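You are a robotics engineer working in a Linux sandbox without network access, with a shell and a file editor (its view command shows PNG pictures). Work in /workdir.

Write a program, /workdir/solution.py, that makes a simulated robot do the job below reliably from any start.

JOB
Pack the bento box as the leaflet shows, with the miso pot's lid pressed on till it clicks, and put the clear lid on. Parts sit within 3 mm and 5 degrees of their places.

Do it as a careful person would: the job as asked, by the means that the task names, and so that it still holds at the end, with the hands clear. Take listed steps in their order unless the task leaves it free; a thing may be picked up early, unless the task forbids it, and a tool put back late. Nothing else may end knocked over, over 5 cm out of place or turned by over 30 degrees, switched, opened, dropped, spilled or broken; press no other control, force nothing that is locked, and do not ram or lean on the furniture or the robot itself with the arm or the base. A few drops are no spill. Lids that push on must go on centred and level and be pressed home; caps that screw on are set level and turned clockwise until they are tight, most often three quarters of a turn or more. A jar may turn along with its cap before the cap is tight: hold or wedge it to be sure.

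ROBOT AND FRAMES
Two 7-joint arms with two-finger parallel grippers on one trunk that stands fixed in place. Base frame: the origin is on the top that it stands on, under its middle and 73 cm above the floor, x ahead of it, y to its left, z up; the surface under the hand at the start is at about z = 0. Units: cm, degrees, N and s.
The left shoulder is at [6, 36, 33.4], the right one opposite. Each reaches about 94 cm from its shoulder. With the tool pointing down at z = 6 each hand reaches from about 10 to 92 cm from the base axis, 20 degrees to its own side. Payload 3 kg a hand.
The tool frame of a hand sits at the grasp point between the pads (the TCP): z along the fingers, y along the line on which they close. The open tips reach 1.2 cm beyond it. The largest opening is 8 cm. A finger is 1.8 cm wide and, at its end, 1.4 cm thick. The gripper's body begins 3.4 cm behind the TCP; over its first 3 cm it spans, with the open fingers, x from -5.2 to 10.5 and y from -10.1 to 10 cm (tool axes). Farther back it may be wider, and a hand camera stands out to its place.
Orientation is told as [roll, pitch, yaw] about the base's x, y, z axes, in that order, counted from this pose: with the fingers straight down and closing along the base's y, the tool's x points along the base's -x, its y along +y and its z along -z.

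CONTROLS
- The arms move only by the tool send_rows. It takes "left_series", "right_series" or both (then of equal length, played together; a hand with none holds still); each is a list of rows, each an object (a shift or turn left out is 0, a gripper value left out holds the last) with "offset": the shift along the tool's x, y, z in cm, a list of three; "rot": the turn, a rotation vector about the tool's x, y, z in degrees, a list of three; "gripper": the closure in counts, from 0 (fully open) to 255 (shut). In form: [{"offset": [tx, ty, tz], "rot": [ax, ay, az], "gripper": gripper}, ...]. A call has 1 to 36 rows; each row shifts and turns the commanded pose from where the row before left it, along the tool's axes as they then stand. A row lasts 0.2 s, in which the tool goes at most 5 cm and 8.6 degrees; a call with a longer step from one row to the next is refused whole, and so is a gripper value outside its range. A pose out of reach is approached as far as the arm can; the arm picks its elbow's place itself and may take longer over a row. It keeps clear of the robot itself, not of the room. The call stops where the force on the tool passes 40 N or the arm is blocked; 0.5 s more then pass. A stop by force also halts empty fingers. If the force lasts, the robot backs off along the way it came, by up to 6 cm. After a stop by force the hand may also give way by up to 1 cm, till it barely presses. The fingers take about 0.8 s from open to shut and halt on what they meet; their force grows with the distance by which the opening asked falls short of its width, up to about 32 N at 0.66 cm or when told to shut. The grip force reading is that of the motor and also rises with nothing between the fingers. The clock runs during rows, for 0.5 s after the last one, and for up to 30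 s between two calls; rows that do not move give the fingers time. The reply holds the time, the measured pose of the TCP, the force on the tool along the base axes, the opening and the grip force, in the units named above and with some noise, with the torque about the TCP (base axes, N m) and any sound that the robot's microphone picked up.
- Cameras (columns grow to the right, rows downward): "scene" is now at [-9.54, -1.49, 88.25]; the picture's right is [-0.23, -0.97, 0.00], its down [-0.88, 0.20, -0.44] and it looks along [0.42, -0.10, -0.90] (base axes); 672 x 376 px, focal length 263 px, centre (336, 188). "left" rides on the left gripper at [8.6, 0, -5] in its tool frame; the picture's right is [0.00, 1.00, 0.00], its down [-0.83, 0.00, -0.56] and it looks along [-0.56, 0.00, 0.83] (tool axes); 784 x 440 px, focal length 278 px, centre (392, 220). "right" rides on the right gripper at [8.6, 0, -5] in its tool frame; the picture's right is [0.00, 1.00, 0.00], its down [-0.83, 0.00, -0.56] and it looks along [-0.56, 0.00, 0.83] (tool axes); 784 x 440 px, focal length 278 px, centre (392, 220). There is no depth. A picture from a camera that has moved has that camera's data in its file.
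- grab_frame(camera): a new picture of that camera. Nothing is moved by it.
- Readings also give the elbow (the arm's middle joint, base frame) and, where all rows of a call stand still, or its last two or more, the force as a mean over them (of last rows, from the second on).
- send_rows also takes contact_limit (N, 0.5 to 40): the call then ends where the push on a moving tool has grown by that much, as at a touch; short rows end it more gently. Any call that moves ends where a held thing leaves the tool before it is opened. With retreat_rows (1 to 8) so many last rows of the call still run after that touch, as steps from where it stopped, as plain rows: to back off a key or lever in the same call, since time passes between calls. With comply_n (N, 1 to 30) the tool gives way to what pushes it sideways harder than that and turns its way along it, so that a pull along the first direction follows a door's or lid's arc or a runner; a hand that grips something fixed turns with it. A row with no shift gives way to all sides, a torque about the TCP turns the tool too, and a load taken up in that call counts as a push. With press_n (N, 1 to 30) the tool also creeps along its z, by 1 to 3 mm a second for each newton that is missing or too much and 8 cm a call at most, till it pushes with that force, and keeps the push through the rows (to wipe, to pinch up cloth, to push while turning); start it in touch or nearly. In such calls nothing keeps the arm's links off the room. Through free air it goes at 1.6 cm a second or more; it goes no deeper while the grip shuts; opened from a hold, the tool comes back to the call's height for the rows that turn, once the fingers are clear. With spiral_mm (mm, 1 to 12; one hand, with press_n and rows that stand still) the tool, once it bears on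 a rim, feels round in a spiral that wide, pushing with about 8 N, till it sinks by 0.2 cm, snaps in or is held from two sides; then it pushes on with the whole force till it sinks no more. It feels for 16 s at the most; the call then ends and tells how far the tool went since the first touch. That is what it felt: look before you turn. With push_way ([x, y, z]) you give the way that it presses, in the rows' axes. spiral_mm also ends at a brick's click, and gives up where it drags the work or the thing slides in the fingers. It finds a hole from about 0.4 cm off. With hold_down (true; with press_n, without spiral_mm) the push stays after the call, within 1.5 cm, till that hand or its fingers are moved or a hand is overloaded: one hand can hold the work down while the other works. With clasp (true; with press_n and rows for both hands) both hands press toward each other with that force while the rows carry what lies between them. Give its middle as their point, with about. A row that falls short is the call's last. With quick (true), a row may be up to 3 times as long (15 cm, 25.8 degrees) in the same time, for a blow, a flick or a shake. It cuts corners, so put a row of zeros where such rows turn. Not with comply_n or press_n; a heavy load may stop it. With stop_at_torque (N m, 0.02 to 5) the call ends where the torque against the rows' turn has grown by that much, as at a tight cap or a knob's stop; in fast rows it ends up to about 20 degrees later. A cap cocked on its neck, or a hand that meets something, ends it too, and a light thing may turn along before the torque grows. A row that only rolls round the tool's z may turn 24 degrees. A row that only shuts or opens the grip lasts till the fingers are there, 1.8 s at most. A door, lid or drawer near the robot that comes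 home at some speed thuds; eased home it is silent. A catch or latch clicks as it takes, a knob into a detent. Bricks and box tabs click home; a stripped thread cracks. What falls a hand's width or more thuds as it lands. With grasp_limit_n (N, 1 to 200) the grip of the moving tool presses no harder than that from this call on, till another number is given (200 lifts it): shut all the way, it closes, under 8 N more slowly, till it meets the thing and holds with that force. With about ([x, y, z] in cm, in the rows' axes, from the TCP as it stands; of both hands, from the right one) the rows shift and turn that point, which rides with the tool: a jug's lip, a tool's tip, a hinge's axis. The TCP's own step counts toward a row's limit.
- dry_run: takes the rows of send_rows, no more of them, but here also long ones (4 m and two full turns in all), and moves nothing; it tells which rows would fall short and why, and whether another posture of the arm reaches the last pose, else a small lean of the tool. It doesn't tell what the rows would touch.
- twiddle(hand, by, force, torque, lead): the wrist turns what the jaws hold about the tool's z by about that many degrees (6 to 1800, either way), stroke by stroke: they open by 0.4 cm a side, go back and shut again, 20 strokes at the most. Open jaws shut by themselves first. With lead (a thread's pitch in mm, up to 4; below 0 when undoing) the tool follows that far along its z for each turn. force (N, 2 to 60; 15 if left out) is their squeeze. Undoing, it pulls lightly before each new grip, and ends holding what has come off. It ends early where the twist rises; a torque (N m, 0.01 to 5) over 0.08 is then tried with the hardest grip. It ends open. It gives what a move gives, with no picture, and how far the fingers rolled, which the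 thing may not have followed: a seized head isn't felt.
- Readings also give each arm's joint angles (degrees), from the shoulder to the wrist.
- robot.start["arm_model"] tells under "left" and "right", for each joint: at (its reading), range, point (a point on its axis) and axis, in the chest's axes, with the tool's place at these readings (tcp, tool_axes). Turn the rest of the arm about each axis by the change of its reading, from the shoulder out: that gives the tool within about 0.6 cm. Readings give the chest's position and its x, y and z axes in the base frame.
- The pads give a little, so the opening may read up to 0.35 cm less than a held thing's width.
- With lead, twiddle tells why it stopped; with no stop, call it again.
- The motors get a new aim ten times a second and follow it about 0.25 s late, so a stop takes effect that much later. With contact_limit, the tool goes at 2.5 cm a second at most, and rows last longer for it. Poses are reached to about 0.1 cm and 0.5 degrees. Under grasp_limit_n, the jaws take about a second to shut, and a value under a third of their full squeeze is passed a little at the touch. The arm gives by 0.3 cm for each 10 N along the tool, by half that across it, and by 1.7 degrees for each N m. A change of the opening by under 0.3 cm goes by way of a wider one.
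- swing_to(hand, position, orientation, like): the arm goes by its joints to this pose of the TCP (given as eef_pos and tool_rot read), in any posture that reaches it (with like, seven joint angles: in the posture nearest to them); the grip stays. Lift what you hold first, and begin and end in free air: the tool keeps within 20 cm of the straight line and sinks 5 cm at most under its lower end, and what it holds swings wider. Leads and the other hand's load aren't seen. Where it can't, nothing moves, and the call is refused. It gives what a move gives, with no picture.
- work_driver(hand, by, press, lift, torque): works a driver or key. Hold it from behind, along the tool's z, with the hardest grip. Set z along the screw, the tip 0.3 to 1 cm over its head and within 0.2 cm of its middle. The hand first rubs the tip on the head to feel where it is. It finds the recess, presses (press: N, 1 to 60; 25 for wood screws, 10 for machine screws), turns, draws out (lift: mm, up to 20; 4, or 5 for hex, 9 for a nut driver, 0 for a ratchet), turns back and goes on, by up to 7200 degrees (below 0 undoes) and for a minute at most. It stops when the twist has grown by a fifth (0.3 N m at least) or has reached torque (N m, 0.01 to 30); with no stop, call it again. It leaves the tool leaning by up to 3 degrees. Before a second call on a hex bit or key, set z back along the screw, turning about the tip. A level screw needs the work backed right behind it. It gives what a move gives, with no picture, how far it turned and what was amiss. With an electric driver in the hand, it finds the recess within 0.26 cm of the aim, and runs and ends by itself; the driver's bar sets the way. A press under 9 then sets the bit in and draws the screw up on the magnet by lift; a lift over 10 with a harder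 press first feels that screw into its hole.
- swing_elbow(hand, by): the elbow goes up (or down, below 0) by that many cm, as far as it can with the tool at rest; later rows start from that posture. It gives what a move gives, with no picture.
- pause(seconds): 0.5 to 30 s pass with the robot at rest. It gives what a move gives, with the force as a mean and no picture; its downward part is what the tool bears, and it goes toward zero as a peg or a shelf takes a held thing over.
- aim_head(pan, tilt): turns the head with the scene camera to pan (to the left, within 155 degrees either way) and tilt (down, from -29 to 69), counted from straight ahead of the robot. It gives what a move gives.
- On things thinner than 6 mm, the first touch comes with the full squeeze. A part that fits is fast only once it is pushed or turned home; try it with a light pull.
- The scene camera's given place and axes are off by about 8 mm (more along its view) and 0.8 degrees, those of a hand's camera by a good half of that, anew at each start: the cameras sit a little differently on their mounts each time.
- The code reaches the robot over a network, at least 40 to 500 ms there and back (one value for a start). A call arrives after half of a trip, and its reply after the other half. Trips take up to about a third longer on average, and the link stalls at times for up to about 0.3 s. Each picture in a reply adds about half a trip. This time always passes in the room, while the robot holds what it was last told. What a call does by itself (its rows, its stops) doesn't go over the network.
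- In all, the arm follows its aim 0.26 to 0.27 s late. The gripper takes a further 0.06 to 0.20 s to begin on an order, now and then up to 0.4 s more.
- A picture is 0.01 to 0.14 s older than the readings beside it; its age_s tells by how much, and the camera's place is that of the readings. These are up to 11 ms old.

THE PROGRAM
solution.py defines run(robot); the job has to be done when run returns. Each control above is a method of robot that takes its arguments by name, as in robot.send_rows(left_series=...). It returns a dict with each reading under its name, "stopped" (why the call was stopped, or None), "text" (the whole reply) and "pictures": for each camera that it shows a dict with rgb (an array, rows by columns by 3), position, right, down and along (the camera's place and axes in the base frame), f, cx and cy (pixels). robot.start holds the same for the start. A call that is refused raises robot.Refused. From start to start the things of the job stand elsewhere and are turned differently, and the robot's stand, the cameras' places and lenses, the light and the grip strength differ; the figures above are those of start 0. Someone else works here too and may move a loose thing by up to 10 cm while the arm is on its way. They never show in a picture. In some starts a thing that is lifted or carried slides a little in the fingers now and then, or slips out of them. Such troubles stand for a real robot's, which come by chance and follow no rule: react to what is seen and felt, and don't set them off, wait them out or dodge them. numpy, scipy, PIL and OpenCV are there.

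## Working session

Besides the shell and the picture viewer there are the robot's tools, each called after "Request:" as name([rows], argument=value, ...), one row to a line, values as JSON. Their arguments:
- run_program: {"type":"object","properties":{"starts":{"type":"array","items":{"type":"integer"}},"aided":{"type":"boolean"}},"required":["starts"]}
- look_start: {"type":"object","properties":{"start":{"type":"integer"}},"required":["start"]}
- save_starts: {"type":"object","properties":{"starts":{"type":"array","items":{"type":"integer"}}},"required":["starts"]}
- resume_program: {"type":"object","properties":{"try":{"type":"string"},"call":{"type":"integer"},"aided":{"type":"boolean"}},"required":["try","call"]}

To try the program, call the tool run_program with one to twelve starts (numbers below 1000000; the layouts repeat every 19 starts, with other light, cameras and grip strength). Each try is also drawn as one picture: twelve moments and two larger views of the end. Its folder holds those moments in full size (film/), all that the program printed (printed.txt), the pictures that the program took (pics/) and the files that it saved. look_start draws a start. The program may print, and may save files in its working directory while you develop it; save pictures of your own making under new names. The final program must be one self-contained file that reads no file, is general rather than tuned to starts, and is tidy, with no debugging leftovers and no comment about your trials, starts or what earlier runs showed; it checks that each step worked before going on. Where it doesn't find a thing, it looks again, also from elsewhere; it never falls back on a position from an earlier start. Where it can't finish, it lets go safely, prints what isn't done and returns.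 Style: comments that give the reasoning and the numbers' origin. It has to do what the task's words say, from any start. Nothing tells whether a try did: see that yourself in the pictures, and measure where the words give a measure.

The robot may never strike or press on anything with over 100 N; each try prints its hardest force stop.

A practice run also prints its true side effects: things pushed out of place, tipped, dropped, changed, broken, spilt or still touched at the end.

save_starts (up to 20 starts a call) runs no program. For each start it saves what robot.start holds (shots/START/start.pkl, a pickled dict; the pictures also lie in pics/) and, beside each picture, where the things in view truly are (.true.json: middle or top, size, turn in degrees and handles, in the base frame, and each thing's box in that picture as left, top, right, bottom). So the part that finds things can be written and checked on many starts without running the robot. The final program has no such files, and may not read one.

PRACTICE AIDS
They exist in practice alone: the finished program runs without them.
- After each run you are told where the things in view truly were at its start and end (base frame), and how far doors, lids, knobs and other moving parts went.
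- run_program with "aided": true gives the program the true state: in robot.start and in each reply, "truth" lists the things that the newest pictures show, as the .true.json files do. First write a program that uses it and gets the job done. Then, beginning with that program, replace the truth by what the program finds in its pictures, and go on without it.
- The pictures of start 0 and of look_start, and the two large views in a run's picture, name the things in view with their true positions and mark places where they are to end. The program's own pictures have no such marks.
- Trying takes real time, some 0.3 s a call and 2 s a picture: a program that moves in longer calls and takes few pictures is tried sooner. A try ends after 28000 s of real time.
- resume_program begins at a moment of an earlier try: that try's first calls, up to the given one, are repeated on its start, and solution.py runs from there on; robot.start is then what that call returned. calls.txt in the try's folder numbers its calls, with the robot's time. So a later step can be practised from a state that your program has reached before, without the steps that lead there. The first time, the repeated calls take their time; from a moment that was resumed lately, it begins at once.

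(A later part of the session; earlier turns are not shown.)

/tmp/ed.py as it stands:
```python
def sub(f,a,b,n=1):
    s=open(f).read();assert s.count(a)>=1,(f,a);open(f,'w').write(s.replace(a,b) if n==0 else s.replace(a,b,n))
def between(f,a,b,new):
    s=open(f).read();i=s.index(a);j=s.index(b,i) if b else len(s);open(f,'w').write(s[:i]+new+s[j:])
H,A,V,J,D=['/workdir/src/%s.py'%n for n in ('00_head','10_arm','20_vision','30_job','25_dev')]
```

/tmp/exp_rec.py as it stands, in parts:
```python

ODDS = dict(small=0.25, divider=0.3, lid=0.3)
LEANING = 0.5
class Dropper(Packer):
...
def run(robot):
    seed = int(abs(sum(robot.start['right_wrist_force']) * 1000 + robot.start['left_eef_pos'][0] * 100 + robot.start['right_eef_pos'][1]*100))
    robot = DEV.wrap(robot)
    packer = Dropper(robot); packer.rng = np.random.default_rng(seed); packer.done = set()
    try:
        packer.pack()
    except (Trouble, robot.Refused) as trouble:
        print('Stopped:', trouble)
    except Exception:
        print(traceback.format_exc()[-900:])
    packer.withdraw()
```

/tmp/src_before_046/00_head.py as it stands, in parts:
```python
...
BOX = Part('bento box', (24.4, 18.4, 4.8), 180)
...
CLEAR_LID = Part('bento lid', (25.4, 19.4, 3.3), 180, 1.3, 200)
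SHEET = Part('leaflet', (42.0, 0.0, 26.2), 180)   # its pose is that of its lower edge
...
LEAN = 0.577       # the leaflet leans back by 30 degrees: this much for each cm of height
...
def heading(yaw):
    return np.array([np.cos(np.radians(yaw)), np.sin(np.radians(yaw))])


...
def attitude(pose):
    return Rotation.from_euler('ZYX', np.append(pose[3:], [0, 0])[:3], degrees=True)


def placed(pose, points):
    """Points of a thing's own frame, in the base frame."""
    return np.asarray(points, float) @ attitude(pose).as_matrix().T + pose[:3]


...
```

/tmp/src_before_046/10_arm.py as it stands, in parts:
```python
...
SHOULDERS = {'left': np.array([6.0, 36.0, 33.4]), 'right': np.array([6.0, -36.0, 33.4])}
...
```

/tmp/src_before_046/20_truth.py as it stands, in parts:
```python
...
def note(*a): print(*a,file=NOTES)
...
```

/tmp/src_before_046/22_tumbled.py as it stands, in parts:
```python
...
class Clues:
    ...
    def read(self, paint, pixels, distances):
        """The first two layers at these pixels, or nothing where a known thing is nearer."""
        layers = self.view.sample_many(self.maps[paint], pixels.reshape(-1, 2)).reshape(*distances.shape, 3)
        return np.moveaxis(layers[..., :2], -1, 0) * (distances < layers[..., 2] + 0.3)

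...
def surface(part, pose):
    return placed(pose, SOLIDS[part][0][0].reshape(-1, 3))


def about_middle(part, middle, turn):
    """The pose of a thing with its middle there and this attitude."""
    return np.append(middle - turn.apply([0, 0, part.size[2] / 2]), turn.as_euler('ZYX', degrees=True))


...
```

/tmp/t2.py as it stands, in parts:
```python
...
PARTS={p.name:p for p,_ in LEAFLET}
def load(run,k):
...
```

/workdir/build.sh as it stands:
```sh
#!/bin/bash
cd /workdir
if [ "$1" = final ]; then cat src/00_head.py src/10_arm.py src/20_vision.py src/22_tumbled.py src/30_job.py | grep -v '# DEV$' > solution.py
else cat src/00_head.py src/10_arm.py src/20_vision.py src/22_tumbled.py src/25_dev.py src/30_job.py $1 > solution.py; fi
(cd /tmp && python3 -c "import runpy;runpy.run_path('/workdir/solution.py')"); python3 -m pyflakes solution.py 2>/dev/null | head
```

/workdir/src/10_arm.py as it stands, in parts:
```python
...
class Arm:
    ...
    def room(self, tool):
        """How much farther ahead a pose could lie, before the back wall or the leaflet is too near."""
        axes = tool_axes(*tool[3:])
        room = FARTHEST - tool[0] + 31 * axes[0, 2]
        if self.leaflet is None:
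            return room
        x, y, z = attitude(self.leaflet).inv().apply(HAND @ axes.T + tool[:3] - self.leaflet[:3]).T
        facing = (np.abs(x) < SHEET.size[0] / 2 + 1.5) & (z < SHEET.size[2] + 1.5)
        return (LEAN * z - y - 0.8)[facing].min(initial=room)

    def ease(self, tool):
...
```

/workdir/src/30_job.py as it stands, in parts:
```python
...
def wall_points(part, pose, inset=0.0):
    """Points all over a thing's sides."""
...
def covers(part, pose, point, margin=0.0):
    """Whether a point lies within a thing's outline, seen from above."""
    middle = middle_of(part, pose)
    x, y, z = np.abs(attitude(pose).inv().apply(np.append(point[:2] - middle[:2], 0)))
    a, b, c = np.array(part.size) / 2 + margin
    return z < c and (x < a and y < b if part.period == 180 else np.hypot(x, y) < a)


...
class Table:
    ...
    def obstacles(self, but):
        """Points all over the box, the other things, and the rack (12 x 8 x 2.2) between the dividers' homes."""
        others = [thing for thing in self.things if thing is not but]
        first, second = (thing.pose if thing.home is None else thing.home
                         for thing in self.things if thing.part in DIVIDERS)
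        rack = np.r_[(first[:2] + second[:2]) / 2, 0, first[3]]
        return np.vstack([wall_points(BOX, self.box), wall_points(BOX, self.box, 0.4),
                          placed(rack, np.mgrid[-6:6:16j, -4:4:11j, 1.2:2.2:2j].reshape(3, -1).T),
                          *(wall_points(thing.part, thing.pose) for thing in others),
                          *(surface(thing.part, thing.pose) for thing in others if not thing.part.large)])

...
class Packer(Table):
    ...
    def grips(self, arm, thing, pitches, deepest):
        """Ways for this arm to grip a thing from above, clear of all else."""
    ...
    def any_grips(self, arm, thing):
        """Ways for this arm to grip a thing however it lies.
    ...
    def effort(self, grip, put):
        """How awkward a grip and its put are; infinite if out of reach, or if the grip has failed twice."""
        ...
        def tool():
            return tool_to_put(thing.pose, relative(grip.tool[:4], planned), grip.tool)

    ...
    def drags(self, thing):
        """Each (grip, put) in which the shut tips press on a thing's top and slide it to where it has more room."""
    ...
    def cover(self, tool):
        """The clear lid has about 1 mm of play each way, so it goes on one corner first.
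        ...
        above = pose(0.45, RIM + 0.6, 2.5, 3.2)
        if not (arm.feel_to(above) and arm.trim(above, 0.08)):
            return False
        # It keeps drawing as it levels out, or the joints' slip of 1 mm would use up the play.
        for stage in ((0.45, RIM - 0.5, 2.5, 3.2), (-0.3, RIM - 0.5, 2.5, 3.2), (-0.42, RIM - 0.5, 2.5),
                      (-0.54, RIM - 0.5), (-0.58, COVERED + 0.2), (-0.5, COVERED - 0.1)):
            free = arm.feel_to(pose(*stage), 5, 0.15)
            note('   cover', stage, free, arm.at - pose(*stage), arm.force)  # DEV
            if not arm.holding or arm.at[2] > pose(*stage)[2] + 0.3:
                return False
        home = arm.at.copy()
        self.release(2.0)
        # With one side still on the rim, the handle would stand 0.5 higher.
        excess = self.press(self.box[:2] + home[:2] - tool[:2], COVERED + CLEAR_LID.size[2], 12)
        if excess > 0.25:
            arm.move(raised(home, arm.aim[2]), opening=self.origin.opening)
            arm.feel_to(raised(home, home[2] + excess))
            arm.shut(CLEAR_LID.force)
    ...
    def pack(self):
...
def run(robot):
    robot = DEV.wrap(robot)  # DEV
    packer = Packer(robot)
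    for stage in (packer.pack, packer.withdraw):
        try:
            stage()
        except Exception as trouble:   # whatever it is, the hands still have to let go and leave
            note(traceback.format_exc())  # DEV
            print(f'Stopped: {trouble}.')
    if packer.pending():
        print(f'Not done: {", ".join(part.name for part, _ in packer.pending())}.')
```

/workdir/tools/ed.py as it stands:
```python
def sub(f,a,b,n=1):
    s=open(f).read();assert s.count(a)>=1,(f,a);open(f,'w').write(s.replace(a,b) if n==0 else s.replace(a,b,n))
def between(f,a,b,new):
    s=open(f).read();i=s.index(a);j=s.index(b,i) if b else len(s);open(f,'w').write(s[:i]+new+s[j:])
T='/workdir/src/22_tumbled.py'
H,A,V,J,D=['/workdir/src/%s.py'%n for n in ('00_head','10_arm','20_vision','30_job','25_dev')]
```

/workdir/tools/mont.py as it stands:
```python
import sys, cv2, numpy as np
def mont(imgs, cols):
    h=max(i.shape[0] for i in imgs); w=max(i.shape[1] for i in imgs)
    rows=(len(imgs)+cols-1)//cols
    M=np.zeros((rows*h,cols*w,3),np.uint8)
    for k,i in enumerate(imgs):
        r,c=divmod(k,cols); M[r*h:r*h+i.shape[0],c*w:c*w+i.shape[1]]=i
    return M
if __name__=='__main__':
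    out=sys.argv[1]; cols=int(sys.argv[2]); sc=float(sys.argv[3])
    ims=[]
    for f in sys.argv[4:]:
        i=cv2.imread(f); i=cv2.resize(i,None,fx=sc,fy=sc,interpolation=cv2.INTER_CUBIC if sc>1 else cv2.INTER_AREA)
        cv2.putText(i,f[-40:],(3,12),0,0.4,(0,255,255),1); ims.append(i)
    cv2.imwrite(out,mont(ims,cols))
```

```bash
cd /workdir; cat > tools/cover.py <<'EOF'
"""coverage map: where on the table is a fallen thing out of all means. usage: cover.py run part attitude"""
exec(open('/tmp/t2.py').read().split("if __name__")[0])
run,name=sys.argv[1:3]
P=load(run,-1);part=PARTS[name];rng=np.random.default_rng(0)
thing=[t for t in P.things if t.part is part][0];thing.place=None
lid=[t for t in P.things if t.part is CLEAR_LID][0]
L=pickle.load(open('/workdir/runs/'+run+'/log.pkl','rb'));lid.pose=[p for n,p in [x for x in L if len(x['things'])==16][0]['things'] if n==CLEAR_LID.name][0]
leaf=P.arm.leaflet
def first(gen): 
    return next((1 for g,put in gen if P.effort(g,put)<np.inf),0)
def means(x,y):
    yaw=rng.uniform(-180,180);att=sys.argv[3]
    turn=Rotation.from_euler('ZYX',[yaw,0,{'up':0,'side':90,'down':180}[att]],degrees=True)
    pose=about_middle(part,np.array([x,y,0.]),turn);pose[2]-=surface(part,pose)[:,2].min()
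    thing.pose=pose if att!='up' else pose[:4]
    S=surface(part,thing.pose);rel=attitude(leaf).inv().apply(S-leaf[:3])
    if ((np.abs(rel[:,0])<21)&(rel[:,1]>LEAN*rel[:,2])&(rel[:,1]<22)).any(): return 'L'
    if any(covers(BOX,P.box,p) for p in S[::5]): return 'B'
    if min(np.hypot(*(S[:,:2]-s[:2]).T).min() for s in SHOULDERS.values())<9: return 'A'
    if first((g,g.tool) for a in P.arms.values() for g in (P.any_grips(a,thing) if thing.tumbled else P.grips(a,thing,(0,-10,-18,-25,-31,15,30,40),part.bite))): return '.'
    return 'd' if first(P.drags(thing)) else '#'
if len(sys.argv)>4:
    for v in (3,0,-0.8,-1.6,-2.2,-3,-4,-6):
        print('%5.1f'%v,''.join(means(*placed(leaf,[u,v,0])[:2]) for u in np.r_[-26:-19:1.,-18:19:6.,20:27:1.]),flush=True)
else:
  for x in range(68,0,-4): print('%3d'%x,''.join(means(x,y) for y in range(60,-61,-5)),flush=True)
EOF
time python3 tools/cover.py 045_start101 "miso pot" down leaf & python3 tools/cover.py 045_start101 "cherry tomato" up > /tmp/c2.txt; wait; cat /tmp/c2.txt
```

```text
  3.0 ....LLLLLLLLLLLLL#...
  0.0 ....LLLLLLLLLLLLL....
 -0.8 ....#LLLLLLLLLLLd....
 -1.6 ..........ddd........
 -2.2 .....................
 -3.0 .....................
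 -4.0 .....................
 -6.0 .....................
 68 .......LLLLLLLLL#........
 64 .......LLLLLLLLL#........
 60 .......LLLLLLLLL#........
 56 .......LLLLLLLLL.ddd.....
 52 .......LLLLLLLLL.ddd.....
 48 .........................
 44 .........................
 40 ..........BBBBB..........
 36 ..........BBBBBB.........
 32 ..........BBBBBB.........
 28 ..........BBBBBB.........
 24 ..........BBBBBBd........
 20 ..........BBB........#...
 16 ...##A............#A##...
 12 ...#AAA...........AAA#...
  8 ...AAAA#.........#AAAA#..
  4 ...AAAA#.........#AAAA...
real	0m9.843s
user	0m9.196s
sys	0m0.056s
```

```bash
cd /workdir; python3 - <<'EOF'
s=open('tools/cover.py').read()
s=s.replace("if len(sys.argv)>4:","""if sys.argv[-1]=='base':
    for r in (8,9,10,11,12,13,14):
        print(r,' '.join(''.join(means(*(b[:2]+r*heading(a*sg))) for a in range(-120,91,15)) for b,sg in ((SHOULDERS['left'],1),(SHOULDERS['right'],-1))),flush=True)
elif len(sys.argv)>4:""").replace("SHOULDERS.values())<9","SHOULDERS.values())<6")
open('tools/cover.py','w').write(s)
EOF
python3 tools/cover.py 045_start101 "cherry tomato" up base; python3 tools/cover.py 045_start101 "sushi roll" side base; python3 /workdir/tools/mont.py /workdir/view/m.png 2 1 runs/046_start117/pics/412_right.png runs/046_start117/pics/452_right.png runs/046_start117/pics/335_right.png start0/pics/000_scene.png
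```

```text
8 ############### ###############
9 ############### ###############
10 ############### ###############
11 ############### ###############
12 .........###### .......#.######
13 ..........##### .........######
14 ..........##### ..........#####
8 ############### ###############
9 ############### ###############
10 ############### ###############
11 ....##..#.###.. .#.#.###.##....
12 ........#...... ..#.#...###..#.
13 ............... ......#..#.....
14 ............... ...............
```

View /workdir/view/m.png

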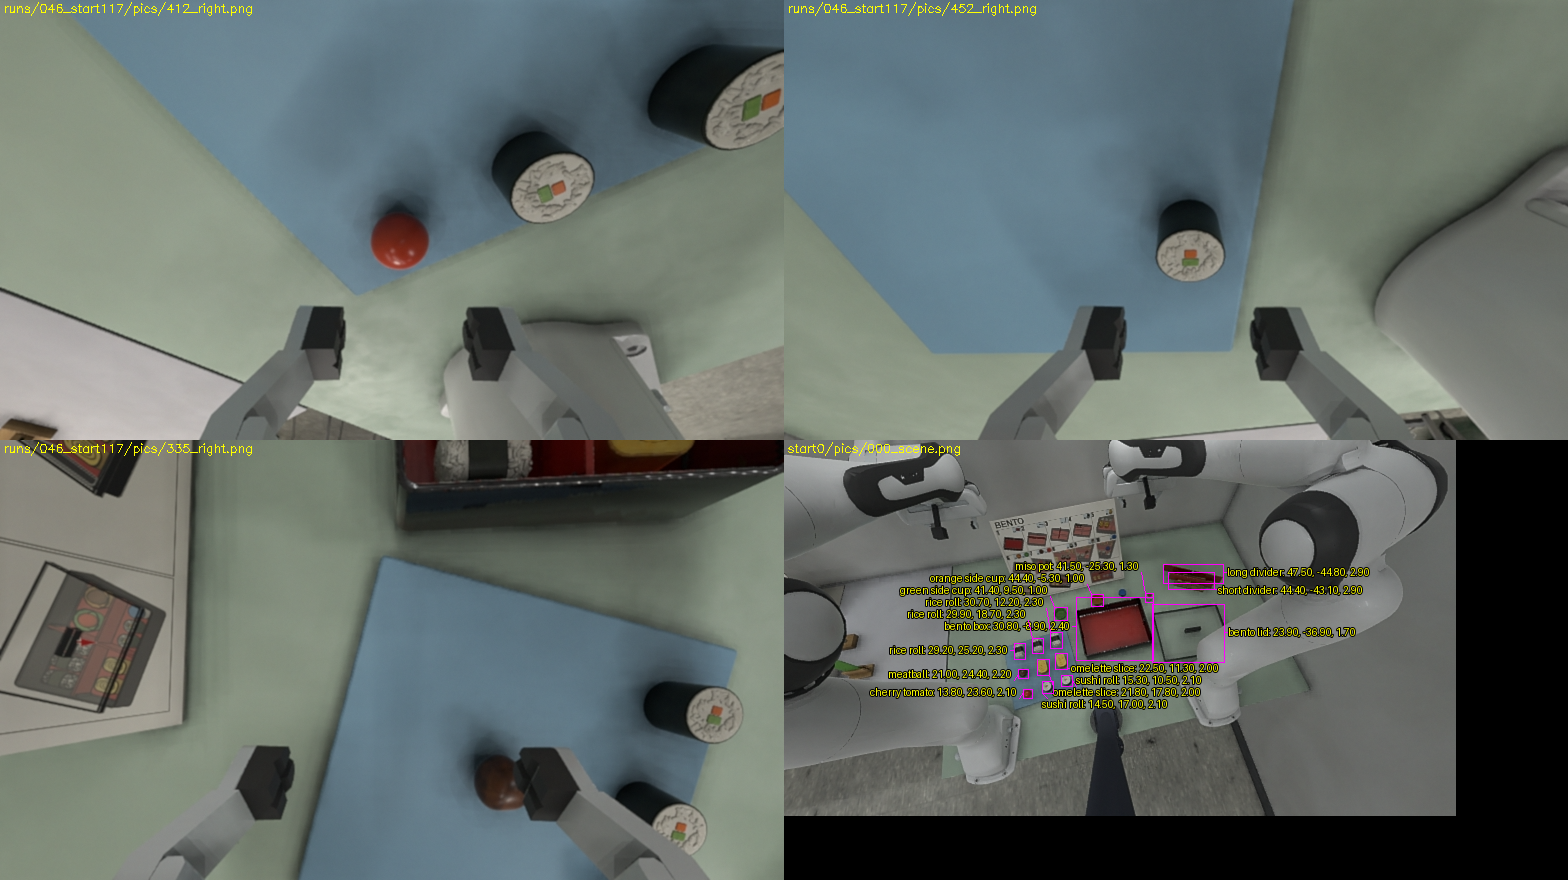

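```bash
cd /workdir; cat > /tmp/e2.py <<'EOF'
exec(open('/workdir/tools/ed.py').read())
sub(A,"""        facing = (np.abs(x) < SHEET.size[0] / 2 + 1.5) & (z < SHEET.size[2] + 1.5)
        return (LEAN * z - y - 0.8)[facing].min(initial=room)
""","""        # Near the table the finger tips feel their way, and may come closer.
        margin = np.minimum(0.1 * z, 0.8)
        facing = (np.abs(x) < SHEET.size[0] / 2 + 2 * margin) & (z < SHEET.size[2] + 1.5)
        return (LEAN * z - y - margin)[facing].min(initial=room)
""",1)
sub(J,'''        """Points all over the box, the other things, and the rack (12 x 8 x 2.2) between the dividers' homes."""
''','''        """Points all over the box, the other things, the leaflet's foot and the dividers' rack (12 x 8 x 2.2)."""
''',1)
sub(J,"""        return np.vstack([wall_points(BOX, self.box), wall_points(BOX, self.box, 0.4),
""","""        return np.vstack([wall_points(BOX, self.box), wall_points(BOX, self.box, 0.4),
                          placed(self.arm.leaflet, [[x, LEAN * z, z] for x in np.linspace(-21, 21, 61) for z in range(5)]),
""",1)
EOF
python3 /tmp/e2.py; ./build.sh; (python3 tools/cover.py 045_start101 "miso pot" down leaf;python3 tools/cover.py 045_start101 "cherry tomato" up leaf; python3 tools/cover.py 045_start101 "pot lid" up leaf) > /tmp/c1.txt & (python3 tools/cover.py 045_start101 "rice roll" up leaf; python3 tools/cover.py 045_start101 "sushi roll" side leaf; python3 tools/cover.py 045_start101 "green side cup" down leaf) > /tmp/c2.txt; wait; paste /tmp/c1.txt /tmp/c2.txt
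```

```text
  3.0 ....LLLLLLLLLLLLL#...	  3.0 ...LLLLLLLLLLLLLLL...
  0.0 ....LLLLLLLLLLLLL....	  0.0 ...LLLLLLLLLLLLLLL.dd
 -0.8 .....LLLLLLLLLLL.....	 -0.8 ....LLLLLLLLLLLLL...d
 -1.6 .....................	 -1.6 ......LLLLL.LL.L.....
 -2.2 .....................	 -2.2 .........d..d........
 -3.0 .....................	 -3.0 .....................
 -4.0 .....................	 -4.0 ...........d.........
 -6.0 .....................	 -6.0 .....................
  3.0 ...#LLLLLLLLLLLLL#...	  3.0 ..#.LLLLLLLLLLLLL##.#
  0.0 ....LLLLLLLLLLLLL....	  0.0 ....#LLLLLLLLLLLL.#dd
 -0.8 ......LLLLLLLLL......	 -0.8 ....LLLLLLLLLLLLL...d
 -1.6 .....................	 -1.6 ............dd.......
 -2.2 .....................	 -2.2 ............d.d......
 -3.0 .....................	 -3.0 .....................
 -4.0 .....................	 -4.0 .........d.d.........
 -6.0 .....................	 -6.0 .....................
  3.0 ...#LLLLLLLLLLLLL#...	  3.0 ...LLLLLLLLLLLLLLL##.
  0.0 ....LLLLLLLLLLLLL....	  0.0 ...LLLLLLLLLLLLLLL...
 -0.8 ....LLLLLLLLLLLLL....	 -0.8 ...LLLLLLLLLLLLLLL...
 -1.6 .....................	 -1.6 .....LLLLLLLLLLLL....
 -2.2 .....................	 -2.2 .....LLLLLLLLLL......
 -3.0 .....................	 -3.0 .....................
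 -4.0 .....................	 -4.0 .....................
 -6.0 .....................	 -6.0 .....................
```

```bash
cd /workdir; cat > /tmp/e3.py <<'EOF'
exec(open('/workdir/tools/ed.py').read())
sub(J,"""            if not arm.holding or arm.at[2] > pose(*stage)[2] + 0.3:
""","""            if not arm.holding or arm.at[2] > max(pose(*stage)[2], tool[2] + 0.1) + 0.3:
""",1)
s=open('/tmp/exp_rec.py').read()
s=s[:s.index("    try:\n        packer.pack()")]+'''    for stage in (packer.pack, packer.withdraw):
        try:
            stage()
        except Exception as trouble:
            note(traceback.format_exc())
            print('Stopped:', trouble)
'''
s=s.replace("ODDS = dict(small=0.25, divider=0.3, lid=0.3)","ODDS = dict(small=0.22, divider=0.25, lid=0.25)").replace("LEANING = 0.5","LEANING = 0.25")
open('/tmp/exp_rec.py','w').write(s)
EOF
python3 /tmp/e3.py; cp /tmp/exp_rec.py tools/exp_rec.py; ./build.sh /tmp/exp_rec.py
```

```text
(no output)
```

Request:
run_program(starts=[122,123,124,125,126,127,128,129,130,131,132,133], aided=true)

```text
start 122: the program ran to its end; ended at 1436 s after 850 calls; force stops 0; side effects: none; picture: runs/049_start122/film.png
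truly, at the start (base frame, cm): bento box middle [27.6, -3.3, 2.4], turned -88.0 degrees; long divider middle [50.1, -37.2, 2.9], turned -87.0 degrees; short divider middle [46.5, -37.4, 2.9], turned -87.0 degrees; rice roll middle [38.2, 29.8, 2.3], turned -99.0 degrees; rice roll middle [37.2, 23.4, 2.3], turned -99.0 degrees; rice roll middle [36.2, 17.0, 2.3], turned -99.0 degrees; omelette slice middle [29.1, 24.7, 2.0], turned -99.0 degrees; omelette slice middle [28.1, 18.3, 2.0], turned -99.0 degrees; sushi roll middle [21.9, 25.8, 2.1], turned -99.0 degrees; sushi roll middle [20.8, 19.4, 2.1], turned -99.0 degrees; cherry tomato middle [22.9, 32.4, 2.1], turned -99.0 degrees; meatball middle [30.1, 31.3, 2.2], turned -99.0 degrees; green side cup middle [42.8, 7.2, 1.0], turned -77.0 degrees; orange side cup middle [42.9, -1.3, 1.0], turned -112.0 degrees; miso pot middle [48.7, -10.6, 1.3], turned -73.0 degrees; bento lid middle [30.0, -35.8, 1.7], turned -99.0 degrees
truly, at the end (base frame, cm): bento box middle [27.0, -3.7, 2.4], turned -88.0 degrees; long divider middle [27.0, -3.7, 2.4], turned -88.0 degrees; short divider middle [27.0, -3.7, 2.4], turned -178.0 degrees; rice roll middle [31.4, -1.2, 2.0], turned -89.0 degrees; rice roll middle [31.3, 2.5, 2.0], turned -88.0 degrees; rice roll middle [31.1, 6.1, 2.0], turned -87.0 degrees; omelette slice middle [22.4, -0.1, 1.7], turned -88.0 degrees; omelette slice middle [22.2, 4.5, 1.7], turned -88.0 degrees; sushi roll middle [22.7, -9.8, 1.8], turned -89.0 degrees; sushi roll middle [22.5, -6.2, 1.8], turned -89.0 degrees; cherry tomato middle [31.6, -6.7, 2.2], turned -171.0 degrees; meatball middle [31.7, -12.3, 2.3], turned -98.0 degrees; green side cup middle [31.6, -6.7, 1.5], turned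 -122.0 degrees; orange side cup middle [31.8, -12.2, 1.5], turned -111.0 degrees; miso pot middle [22.8, -13.4, 1.8], turned -124.0 degrees; bento lid middle [26.9, -3.7, 5.5], turned -88.0 degrees

start 123: the program ran to its end; ended at 1000 s after 740 calls; force stops 0; side effects: none; picture: runs/049_start123/film.png
truly, at the start (base frame, cm): bento box middle [29.4, -3.2, 2.4], turned -100.0 degrees; long divider middle [47.9, -37.8, 2.9], turned -64.0 degrees; short divider middle [44.7, -39.4, 2.9], turned -64.0 degrees; rice roll middle [41.3, 33.1, 2.3], turned -89.0 degrees; rice roll middle [41.4, 26.6, 2.3], turned -89.0 degrees; rice roll middle [41.5, 20.1, 2.3], turned -89.0 degrees; omelette slice middle [33.2, 26.5, 2.0], turned -89.0 degrees; omelette slice middle [33.3, 20.0, 2.0], turned -89.0 degrees; sushi roll middle [25.9, 26.4, 2.1], turned -89.0 degrees; sushi roll middle [26.0, 19.9, 2.1], turned -89.0 degrees; cherry tomato middle [25.8, 33.1, 2.1], turned -89.0 degrees; meatball middle [33.1, 33.2, 2.2], turned -89.0 degrees; green side cup middle [47.0, 7.6, 1.0], turned -98.0 degrees; orange side cup middle [49.1, -1.9, 1.0], turned -93.0 degrees; miso pot middle [47.6, -7.8, 1.3], turned -94.0 degrees; bento lid middle [24.2, -33.9, 1.7], turned -93.0 degrees
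truly, at the end (base frame, cm): bento box middle [28.9, -3.5, 2.4], turned -100.0 degrees; long divider middle [28.9, -3.5, 2.4], turned -100.0 degrees; short divider middle [28.9, -3.5, 2.4], turned -10.0 degrees; rice roll middle [33.8, -1.8, 2.0], turned -99.0 degrees; rice roll middle [34.4, 1.6, 2.0], turned -100.0 degrees; rice roll middle [35.0, 5.2, 2.0], turned -134.0 degrees; omelette slice middle [25.1, 1.0, 1.7], turned -99.0 degrees; omelette slice middle [26.0, 5.5, 1.7], turned -99.0 degrees; sushi roll middle [23.5, -8.6, 1.8], turned -98.0 degrees; sushi roll middle [24.1, -5.0, 1.8], turned -98.0 degrees; cherry tomato middle [32.8, -7.4, 2.2], turned -104.0 degrees; meatball middle [32.0, -12.8, 2.3], turned -83.0 degrees; green side cup middle [32.8, -7.4, 1.5], turned -108.0 degrees; orange side cup middle [31.9, -12.8, 1.5], turned -49.0 degrees; miso pot middle [23.0, -12.3, 1.8], turned -163.0 degrees; bento lid middle [28.9, -3.5, 5.5], turned -100.0 degrees

start 124: the program ran to its end; ended at 2084 s after 1190 calls; force stops 0; side effects: none; picture: runs/049_start124/film.png
truly, at the start (base frame, cm): bento box middle [29.0, 5.7, 2.4], turned -82.0 degrees; long divider middle [45.5, -22.6, 2.9], turned -84.0 degrees; short divider middle [42.0, -23.0, 2.9], turned -84.0 degrees; rice roll middle [35.6, 42.3, 2.3], turned -84.0 degrees; rice roll middle [36.2, 35.8, 2.3], turned -84.0 degrees; rice roll middle [36.9, 29.3, 2.3], turned -84.0 degrees; omelette slice middle [28.1, 34.9, 2.0], turned -84.0 degrees; omelette slice middle [28.8, 28.5, 2.0], turned -84.0 degrees; sushi roll middle [20.8, 34.2, 2.1], turned -84.0 degrees; sushi roll middle [21.5, 27.7, 2.1], turned -84.0 degrees; green side cup middle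 [46.4, 19.3, 1.0], turned -107.0 degrees; orange side cup middle [46.2, 10.1, 1.0], turned -85.0 degrees; miso pot middle [44.3, 2.8, 1.3], turned -92.0 degrees; bento lid middle [23.2, -26.7, 1.7], turned -96.0 degrees; pot lid middle [46.8, -3.1, 0.6], turned 120.0 degrees; leaflet middle [64.0, 10.4, 13.3], turned -90.0 degrees
truly, at the end (base frame, cm): bento box middle [29.1, 5.5, 2.4], turned -83.0 degrees; long divider middle [29.0, 5.6, 2.4], turned -83.0 degrees; short divider middle [29.1, 5.6, 2.4], turned -173.0 degrees; rice roll middle [32.7, 12.0, 2.0], turned -82.0 degrees; rice roll middle [32.3, 15.6, 2.0], turned -82.0 degrees; rice roll middle [33.3, 8.4, 2.0], turned -82.0 degrees; omelette slice middle [24.2, 8.6, 1.7], turned -83.0 degrees; omelette slice middle [23.5, 13.2, 1.7], turned -83.0 degrees; sushi roll middle [25.5, -1.0, 1.8], turned -83.0 degrees; sushi roll middle [25.0, 2.5, 1.8], turned -84.0 degrees; cherry tomato middle [33.9, 2.9, 2.2], turned -121.0 degrees; meatball middle [34.6, -2.5, 2.2], turned -57.0 degrees; green side cup middle [33.9, 2.9, 1.5], turned -100.0 degrees; orange side cup middle [34.7, -2.5, 1.5], turned -82.0 degrees; miso pot middle [25.9, -4.6, 1.8], turned -100.0 degrees; bento lid middle [29.0, 5.5, 5.5], turned -83.0 degrees

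start 125: the program ran to its end; ended at 1400 s after 928 calls; force stops 0; side effects: none; picture: runs/049_start125/film.png
truly, at the start (base frame, cm): bento box middle [27.2, -4.5, 2.4], turned -98.0 degrees; long divider middle [48.4, -36.3, 2.9], turned -97.0 degrees; short divider middle [44.8, -35.9, 2.9], turned -97.0 degrees; rice roll middle [35.8, 29.8, 2.3], turned -93.0 degrees; rice roll middle [35.4, 23.3, 2.3], turned -93.0 degrees; rice roll middle [35.1, 16.8, 2.3], turned -93.0 degrees; omelette slice middle [27.2, 23.7, 2.0], turned -93.0 degrees; omelette slice middle [26.9, 17.2, 2.0], turned -93.0 degrees; sushi roll middle [19.9, 24.1, 2.1], turned -93.0 degrees; sushi roll middle [19.6, 17.6, 2.1], turned -93.0 degrees; cherry tomato middle [20.3, 30.8, 2.1], turned -93.0 degrees; meatball middle [27.6, 30.4, 2.2], turned -93.0 degrees; green side cup middle [49.6, 5.4, 1.0], turned -102.0 degrees; orange side cup middle [42.9, -1.8, 1.0], turned -83.0 degrees; miso pot middle [44.7, -9.4, 1.3], turned -59.0 degrees; bento lid middle [27.2, -37.6, 1.7], turned -90.0 degrees
truly, at the end (base frame, cm): bento box middle [27.3, -4.4, 2.4], turned -96.0 degrees; long divider middle [27.2, -4.4, 2.4], turned -96.0 degrees; short divider middle [27.2, -4.4, 2.4], turned -6.0 degrees; rice roll middle [32.1, -2.5, 2.0], turned -97.0 degrees; rice roll middle [32.4, 1.0, 2.0], turned -97.0 degrees; rice roll middle [32.9, 4.7, 2.0], turned -97.0 degrees; omelette slice middle [23.8, 4.3, 1.7], turned -97.0 degrees; omelette slice middle [23.2, -0.2, 1.7], turned -97.0 degrees; sushi roll middle [22.2, -10.0, 1.8], turned -98.0 degrees; sushi roll middle [22.5, -6.3, 1.8], turned -95.0 degrees; cherry tomato middle [31.3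, -8.3, 2.2], turned -100.0 degrees; meatball middle [30.5, -13.4, 2.3], turned -99.0 degrees; green side cup middle [31.3, -8.2, 1.5], turned -49.0 degrees; orange side cup middle [30.5, -13.4, 1.5], turned -74.0 degrees; miso pot middle [21.8, -13.4, 1.8], turned -65.0 degrees; bento lid middle [27.2, -37.6, 1.7], turned -90.0 degrees
Stopped: the pot lid could not be packed

start 126: the program ran to its end; ended at 1699 s after 1082 calls; force stops 0; side effects: none; picture: runs/049_start126/film.png
truly, at the start (base frame, cm): bento box middle [30.2, -4.9, 2.4], turned -86.0 degrees; long divider middle [50.0, -37.1, 2.9], turned -87.0 degrees; short divider middle [46.4, -37.3, 2.9], turned -87.0 degrees; rice roll middle [32.1, 27.5, 2.3], turned -94.0 degrees; rice roll middle [31.7, 21.0, 2.3], turned -94.0 degrees; rice roll middle [31.3, 14.5, 2.3], turned -94.0 degrees; omelette slice middle [23.5, 21.5, 2.0], turned -94.0 degrees; omelette slice middle [23.1, 15.0, 2.0], turned -94.0 degrees; sushi roll middle [16.3, 22.0, 2.1], turned -94.0 degrees; sushi roll middle [15.9, 15.5, 2.1], turned -94.0 degrees; cherry tomato middle [16.7, 28.7, 2.1], turned -94.0 degrees; meatball middle [24.0, 28.2, 2.2], turned -94.0 degrees; green side cup middle [41.8, 12.9, 1.0], turned -118.0 degrees; orange side cup middle [45.2, -0.5, 1.0], turned -76.0 degrees; miso pot middle [44.1, -9.8, 1.3], turned -66.0 degrees; bento lid middle [28.5, -36.5, 1.7], turned -73.0 degrees
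truly, at the end (base frame, cm): bento box middle [30.0, -4.8, 2.4], turned -85.0 degrees; long divider middle [30.0, -4.8, 2.4], turned -85.0 degrees; short divider middle [30.0, -4.8, 2.4], turned -175.0 degrees; rice roll middle [34.4, -2.1, 2.0], turned -87.0 degrees; rice roll middle [34.0, 1.5, 2.0], turned -86.0 degrees; rice roll middle [33.7, 5.1, 2.0], turned -86.0 degrees; omelette slice middle [25.3, -1.5, 1.7], turned -85.0 degrees; omelette slice middle [24.9, 3.0, 1.7], turned -85.0 degrees; sushi roll middle [25.7, -7.5, 1.8], turned -85.0 degrees; sushi roll middle [26.0, -11.1, 1.8], turned -85.0 degrees; cherry tomato middle [34.9, -7.5, 2.2], turned -136.0 degrees; meatball middle [36.4, -13.1, 2.3], turned -117.0 degrees; green side cup middle [35.0, -7.4, 1.5], turned -115.0 degrees; orange side cup middle [36.0, -13.2, 1.5], turned -76.0 degrees; miso pot middle [32.6, -10.3, 1.9], turned -51.0 degrees; bento lid middle [28.5, -36.5, 1.7], turned -73.0 degrees
Stopped: the miso pot could not be packed

start 127: the program ran to its end; ended at 1428 s after 835 calls; force stops 0; side effects: none; picture: runs/049_start127/film.png
truly, at the start (base frame, cm): bento box middle [25.7, -4.0, 2.4], turned -82.0 degrees; long divider middle [49.1, -33.5, 2.9], turned -90.0 degrees; short divider middle [45.5, -33.5, 2.9], turned -90.0 degrees; rice roll middle [34.1, 32.0, 2.3], turned -99.0 degrees; rice roll middle [33.1, 25.6, 2.3], turned -99.0 degrees; rice roll middle [32.0, 19.1, 2.3], turned -99.0 degrees; omelette slice middle [25.0, 26.8, 2.0], turned -99.0 degrees; omelette slice middle [23.9, 20.4, 2.0], turned -99.0 degrees; sushi roll middle [17.7, 28.0, 2.1], turned -99.0 degrees; sushi roll middle [16.7, 21.6, 2.1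], turned -99.0 degrees; cherry tomato middle [18.8, 34.6, 2.1], turned -99.0 degrees; meatball middle [26.0, 33.5, 2.2], turned -99.0 degrees; green side cup middle [46.0, 11.9, 1.0], turned -84.0 degrees; orange side cup middle [48.6, -0.6, 1.0], turned -90.0 degrees; miso pot middle [41.9, -7.6, 1.3], turned -74.0 degrees; bento lid middle [27.1, -35.4, 1.7], turned -120.0 degrees
truly, at the end (base frame, cm): bento box middle [25.8, -4.2, 2.4], turned -82.0 degrees; long divider middle [25.8, -4.2, 2.4], turned -82.0 degrees; short divider middle [25.8, -4.2, 2.4], turned -172.0 degrees; rice roll middle [29.9, -1.3, 2.0], turned -82.0 degrees; rice roll middle [29.4, 2.2, 2.0], turned -82.0 degrees; rice roll middle [28.9, 6.0, 2.0], turned 99.0 degrees; omelette slice middle [20.8, -1.1, 1.7], turned -82.0 degrees; omelette slice middle [20.1, 3.3, 1.7], turned -81.0 degrees; sushi roll middle [22.3, -10.9, 1.8], turned -82.0 degrees; sushi roll middle [21.7, -7.3, 1.8], turned -81.0 degrees; cherry tomato middle [30.7, -6.8, 2.2], turned -136.0 degrees; meatball middle [31.4, -12.1, 2.3], turned -136.0 degrees; green side cup middle [30.6, -6.8, 1.5], turned -91.0 degrees; orange side cup middle [31.5, -12.2, 1.5], turned -6.0 degrees; miso pot middle [22.9, -14.4, 1.8], turned -133.0 degrees; bento lid middle [25.8, -4.2, 5.5], turned -82.0 degrees

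start 128: the program ran to its end; ended at 1024 s after 630 calls; force stops 0; side effects: none; picture: runs/049_start128/film.png
truly, at the start (base frame, cm): bento box middle [25.6, -3.5, 2.4], turned -83.0 degrees; long divider middle [48.9, -34.9, 2.9], turned -91.0 degrees; short divider middle [45.3, -34.9, 2.9], turned -91.0 degrees; rice roll middle [35.3, 32.6, 2.3], turned -95.0 degrees; rice roll middle [34.8, 26.1, 2.3], turned -95.0 degrees; rice roll middle [34.2, 19.6, 2.3], turned -95.0 degrees; omelette slice middle [26.6, 26.8, 2.0], turned -95.0 degrees; omelette slice middle [26.0, 20.3, 2.0], turned -95.0 degrees; sushi roll middle [19.3, 27.5, 2.1], turned -95.0 degrees; sushi roll middle [18.8, 21.0, 2.1], turned -95.0 degrees; cherry tomato middle [19.9, 34.1, 2.1], turned -95.0 degrees; meatball middle [27.2, 33.5, 2.2], turned -95.0 degrees; green side cup middle [47.2, 7.0, 1.0], turned -108.0 degrees; orange side cup middle [45.4, -3.5, 1.0], turned -57.0 degrees; miso pot middle [40.6, -10.5, 1.3], turned -101.0 degrees; bento lid middle [26.8, -37.4, 1.7], turned -115.0 degrees
truly, at the end (base frame, cm): bento box middle [25.4, -3.8, 2.4], turned -81.0 degrees; long divider middle [25.4, -3.8, 2.4], turned -81.0 degrees; short divider middle [25.4, -3.8, 2.4], turned -171.0 degrees; rice roll middle [29.6, -0.9, 2.0], turned -80.0 degrees; rice roll middle [29.0, 2.8, 2.0], turned -81.0 degrees; rice roll middle [28.4, 6.2, 2.0], turned -81.0 degrees; omelette slice middle [20.5, -0.8, 1.7], turned -82.0 degrees; omelette slice middle [19.8, 3.7, 1.7], turned -82.0 degrees; sushi roll middle [21.9, -10.3, 1.8], turned -81.0 degrees; sushi roll middle [21.4, -6.9, 1.8], turned -81.0 degrees; cherry tomato middle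 [30.4, -6.3, 2.2], turned -130.0 degrees; meatball middle [31.1, -11.6, 2.3], turned -116.0 degrees; green side cup middle [30.3, -6.4, 1.5], turned -39.0 degrees; orange side cup middle [31.2, -11.7, 1.5], turned -93.0 degrees; miso pot middle [22.5, -14.1, 1.8], turned -137.0 degrees; bento lid middle [25.5, -3.8, 5.5], turned -81.0 degrees

start 129: the program ran to its end; ended at 1094 s after 564 calls; force stops 0; side effects: none; picture: runs/049_start129/film.png
truly, at the start (base frame, cm): bento box middle [31.4, -0.4, 2.4], turned -92.0 degrees; long divider middle [49.6, -38.5, 2.9], turned -84.0 degrees; short divider middle [46.0, -38.8, 2.9], turned -84.0 degrees; rice roll middle [42.3, 32.0, 2.3], turned -89.0 degrees; rice roll middle [42.4, 25.5, 2.3], turned -89.0 degrees; rice roll middle [42.5, 19.0, 2.3], turned -89.0 degrees; omelette slice middle [34.2, 25.4, 2.0], turned -89.0 degrees; omelette slice middle [34.3, 18.9, 2.0], turned -89.0 degrees; sushi roll middle [26.9, 25.3, 2.1], turned -89.0 degrees; sushi roll middle [27.0, 18.8, 2.1], turned -89.0 degrees; cherry tomato middle [26.8, 32.0, 2.1], turned -89.0 degrees; meatball middle [34.1, 32.1, 2.2], turned -89.0 degrees; green side cup middle [47.6, 7.7, 1.0], turned -76.0 degrees; orange side cup middle [47.3, -2.2, 1.0], turned -61.0 degrees; miso pot middle [48.0, -10.7, 1.3], turned -86.0 degrees; bento lid middle [30.0, -37.1, 1.7], turned -88.0 degrees
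truly, at the end (base frame, cm): bento box middle [31.6, -0.5, 2.4], turned -91.0 degrees; long divider middle [31.5, -0.5, 2.4], turned 89.0 degrees; short divider middle [46.5, -21.9, 0.2], turned -59.0 degrees; rice roll middle [42.3, 32.0, 2.3], turned -89.0 degrees; rice roll middle [42.4, 25.5, 2.3], turned -89.0 degrees; rice roll middle [42.5, 19.0, 2.3], turned -89.0 degrees; omelette slice middle [34.2, 25.4, 2.0], turned -89.0 degrees; omelette slice middle [34.3, 18.9, 2.0], turned -89.0 degrees; sushi roll middle [26.9, 25.3, 2.1], turned -89.0 degrees; sushi roll middle [27.0, 18.8, 2.1], turned -89.0 degrees; cherry tomato middle [26.8, 32.0, 2.1], turned -89.0 degrees; meatball middle [34.1, 32.1, 2.2], turned -89.0 degrees; green side cup middle [47.6, 7.7, 1.0], turned -76.0 degrees; orange side cup middle [47.3, -2.2, 1.0], turned -61.0 degrees; miso pot middle [48.0, -10.7, 1.3], turned -86.0 degrees; bento lid middle [30.0, -37.1, 1.7], turned -88.0 degrees
Stopped: the short divider could not be packed

start 130: the program ran to its end; ended at 1771 s after 1122 calls; force stops 0; side effects: none; picture: runs/049_start130/film.png
truly, at the start (base frame, cm): bento box middle [30.0, -3.3, 2.4], turned -85.0 degrees; long divider middle [49.7, -36.4, 2.9], turned -92.0 degrees; short divider middle [46.1, -36.3, 2.9], turned -92.0 degrees; rice roll middle [39.1, 27.8, 2.3], turned -125.0 degrees; rice roll middle [35.4, 22.5, 2.3], turned -125.0 degrees; rice roll middle [31.6, 17.2, 2.3], turned -125.0 degrees; omelette slice middle [28.6, 27.2, 2.0], turned -125.0 degrees; omelette slice middle [24.9, 21.8, 2.0], turned -125.0 degrees; sushi roll middle [22.6, 31.3, 2.1], turned -125.0 degrees; sushi roll middle [18.9, 26.0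, 2.1], turned -125.0 degrees; cherry tomato middle [26.4, 36.9, 2.1], turned -125.0 degrees; meatball middle [32.4, 32.7, 2.2], turned -125.0 degrees; green side cup middle [46.5, 7.0, 1.0], turned -81.0 degrees; orange side cup middle [45.2, -0.7, 1.0], turned -91.0 degrees; miso pot middle [46.4, -10.3, 1.3], turned -82.0 degrees; bento lid middle [29.5, -31.9, 1.7], turned -98.0 degrees
truly, at the end (base frame, cm): bento box middle [30.2, -3.2, 2.4], turned -85.0 degrees; long divider middle [30.2, -3.2, 2.4], turned -86.0 degrees; short divider middle [30.1, -3.2, 2.4], turned -175.0 degrees; rice roll middle [34.5, -0.5, 2.0], turned -86.0 degrees; rice roll middle [33.9, 6.8, 2.0], turned -85.0 degrees; rice roll middle [34.2, 3.0, 2.0], turned 68.0 degrees; omelette slice middle [25.4, 0.2, 1.7], turned -86.0 degrees; omelette slice middle [25.0, 4.8, 1.7], turned -85.0 degrees; sushi roll middle [22.6, 31.4, 2.1], turned -125.0 degrees; sushi roll middle [18.9, 26.0, 2.1], turned -125.0 degrees; cherry tomato middle [26.4, 36.9, 2.1], turned -125.0 degrees; meatball middle [32.4, 32.7, 2.2], turned -125.0 degrees; green side cup middle [36.5, -5.5, 1.5], turned 10.0 degrees; orange side cup middle [41.9, 12.1, 1.0], turned 47.0 degrees; miso pot middle [46.4, -10.3, 1.3], turned -82.0 degrees; bento lid middle [29.5, -31.9, 1.7], turned -98.0 degrees
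Stopped: the orange side cup could not be packed

start 131: the program ran to its end; ended at 1452 s after 902 calls; force stops 0; side effects: none; picture: runs/049_start131/film.png
truly, at the start (base frame, cm): bento box middle [30.6, -14.2, 2.4], turned -92.0 degrees; long divider middle [52.1, -47.1, 2.9], turned -120.0 degrees; short divider middle [48.9, -45.3, 2.9], turned -120.0 degrees; rice roll middle [32.5, 20.5, 2.3], turned -103.0 degrees; rice roll middle [31.0, 14.1, 2.3], turned -103.0 degrees; rice roll middle [29.6, 7.8, 2.3], turned -103.0 degrees; omelette slice middle [23.0, 16.0, 2.0], turned -103.0 degrees; omelette slice middle [21.6, 9.6, 2.0], turned -103.0 degrees; sushi roll middle [15.9, 17.6, 2.1], turned -103.0 degrees; sushi roll middle [14.5, 11.3, 2.1], turned -103.0 degrees; cherry tomato middle [17.4, 24.1, 2.1], turned -103.0 degrees; meatball middle [24.5, 22.5, 2.2], turned -103.0 degrees; green side cup middle [45.2, -2.9, 1.0], turned -93.0 degrees; orange side cup middle [45.3, -10.8, 1.0], turned -103.0 degrees; miso pot middle [43.7, -19.8, 1.3], turned -66.0 degrees; bento lid middle [30.2, -44.9, 1.7], turned -90.0 degrees
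truly, at the end (base frame, cm): bento box middle [30.5, -14.3, 2.4], turned -91.0 degrees; long divider middle [30.5, -14.2, 2.4], turned -91.0 degrees; short divider middle [30.5, -14.3, 2.4], turned 179.0 degrees; rice roll middle [35.0, -12.0, 2.0], turned -91.0 degrees; rice roll middle [35.1, -8.5, 2.0], turned -91.0 degrees; rice roll middle [35.2, -4.8, 2.0], turned -92.0 degrees; omelette slice middle [26.1, -10.5, 1.7], turned -91.0 degrees; omelette slice middle [26.2, -5.9, 1.7], turned -91.0 degrees; sushi roll middle [25.9, -20.3, 1.8], turned -89.0 degrees; sushi roll middle [25.9, -16.7, 1.8], turned -93.0 degrees; cherry tomato middle [34.8, -17.6, 2.2], turned -148.0 degrees; meatball middle [34.8, -23.1, 2.3], turned -104.0 degrees; green side cup middle [34.8, -17.6, 1.5], turned -49.0 degrees; orange side cup middle [34.8, -23.1, 1.5], turned -59.0 degrees; miso pot middle [25.8, -23.9, 1.8], turned -6.0 degrees; bento lid middle [30.5, -14.4, 5.5], turned -91.0 degrees

start 132: the program ran to its end; ended at 1554 s after 873 calls; force stops 0; side effects: none; picture: runs/049_start132/film.png
truly, at the start (base frame, cm): bento box middle [28.2, -4.8, 2.4], turned -86.0 degrees; long divider middle [48.8, -37.4, 2.9], turned -96.0 degrees; short divider middle [45.2, -37.0, 2.9], turned -96.0 degrees; rice roll middle [33.3, 28.0, 2.3], turned -98.0 degrees; rice roll middle [32.4, 21.6, 2.3], turned -98.0 degrees; rice roll middle [31.4, 15.2, 2.3], turned -98.0 degrees; omelette slice middle [24.2, 22.8, 2.0], turned -98.0 degrees; omelette slice middle [23.3, 16.3, 2.0], turned -98.0 degrees; sushi roll middle [17.0, 23.8, 2.1], turned -98.0 degrees; sushi roll middle [16.1, 17.4, 2.1], turned -98.0 degrees; cherry tomato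 middle [18.0, 30.5, 2.1], turned -98.0 degrees; meatball middle [25.2, 29.4, 2.2], turned -98.0 degrees; green side cup middle [44.6, 9.4, 1.0], turned -69.0 degrees; orange side cup middle [47.4, -3.3, 1.0], turned -85.0 degrees; miso pot middle [49.1, -10.6, 1.3], turned -73.0 degrees; bento lid middle [29.7, -34.1, 1.7], turned -85.0 degrees
truly, at the end (base frame, cm): bento box middle [28.7, -4.6, 2.4], turned -86.0 degrees; long divider middle [28.7, -4.6, 2.4], turned -86.0 degrees; short divider middle [28.7, -4.6, 2.4], turned -176.0 degrees; rice roll middle [33.0, -1.9, 2.0], turned -86.0 degrees; rice roll middle [32.8, 1.8, 2.0], turned -86.0 degrees; rice roll middle [32.4, 5.3, 2.0], turned -85.0 degrees; omelette slice middle [23.9, -1.0, 1.7], turned -86.0 degrees; omelette slice middle [23.7, 3.3, 1.7], turned -86.0 degrees; sushi roll middle [17.0, 23.8, 2.1], turned -98.0 degrees; sushi roll middle [26.8, -2.9, 3.9], turned -167.0 degrees; cherry tomato middle [33.4, -7.5, 2.2], turned -139.0 degrees; meatball middle [33.6, -13.0, 2.3], turned -124.0 degrees; green side cup middle [33.4, -7.6, 1.5], turned 10.0 degrees; orange side cup middle [33.6, -12.9, 1.5], turned -66.0 degrees; miso pot middle [49.1, -10.6, 1.3], turned -73.0 degrees; bento lid middle [29.7, -34.1, 1.7], turned -85.0 degrees
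Stopped: the sushi roll could not be packed

start 133: the program ran to its end; ended at 1457 s after 934 calls; force stops 0; side effects: none; picture: runs/049_start133/film.png
truly, at the start (base frame, cm): bento box middle [30.8, -8.9, 2.4], turned -89.0 degrees; long divider middle [47.5, -44.8, 2.9], turned -118.0 degrees; short divider middle [44.4, -43.1, 2.9], turned -118.0 degrees; rice roll middle [29.2, 25.2, 2.3], turned -84.0 degrees; rice roll middle [29.9, 18.7, 2.3], turned -84.0 degrees; rice roll middle [30.7, 12.2, 2.3], turned -84.0 degrees; omelette slice middle [21.8, 17.8, 2.0], turned -84.0 degrees; omelette slice middle [22.5, 11.3, 2.0], turned -84.0 degrees; sushi roll middle [14.5, 17.0, 2.1], turned -84.0 degrees; sushi roll middle [15.3, 10.5, 2.1], turned -84.0 degrees; cherry tomato middle [13.8, 23.6, 2.1], turned -84.0 degrees; meatball middle [21.0, 24.4, 2.2], turned -84.0 degrees; green side cup middle [41.4, 9.4, 1.0], turned -74.0 degrees; orange side cup middle [44.4, -5.3, 1.0], turned -86.0 degrees; miso pot middle [41.4, -25.3, 1.3], turned -78.0 degrees; bento lid middle [23.9, -36.9, 1.7], turned -93.0 degrees
truly, at the end (base frame, cm): bento box middle [30.9, -9.3, 2.4], turned -88.0 degrees; long divider middle [30.9, -9.3, 2.4], turned -88.0 degrees; short divider middle [30.9, -9.3, 2.4], turned -178.0 degrees; rice roll middle [35.3, -6.8, 2.0], turned -88.0 degrees; rice roll middle [35.2, -3.1, 2.0], turned -88.0 degrees; rice roll middle [35.1, 0.6, 2.2], turned -89.0 degrees; omelette slice middle [26.3, -5.8, 1.7], turned 92.0 degrees; omelette slice middle [26.2, -1.2, 1.7], turned -88.0 degrees; sushi roll middle [26.8, -15.5, 1.8], turned -87.0 degrees; sushi roll middle [26.5, -11.8, 1.8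], turned -89.0 degrees; cherry tomato middle [35.5, -12.4, 2.2], turned -82.0 degrees; meatball middle [35.7, -17.9, 2.3], turned -97.0 degrees; green side cup middle [35.4, -12.4, 1.5], turned -65.0 degrees; orange side cup middle [35.7, -17.8, 1.5], turned -144.0 degrees; miso pot middle [26.9, -19.0, 1.8], turned -76.0 degrees; bento lid middle [30.9, -9.4, 5.5], turned -88.0 degrees
```

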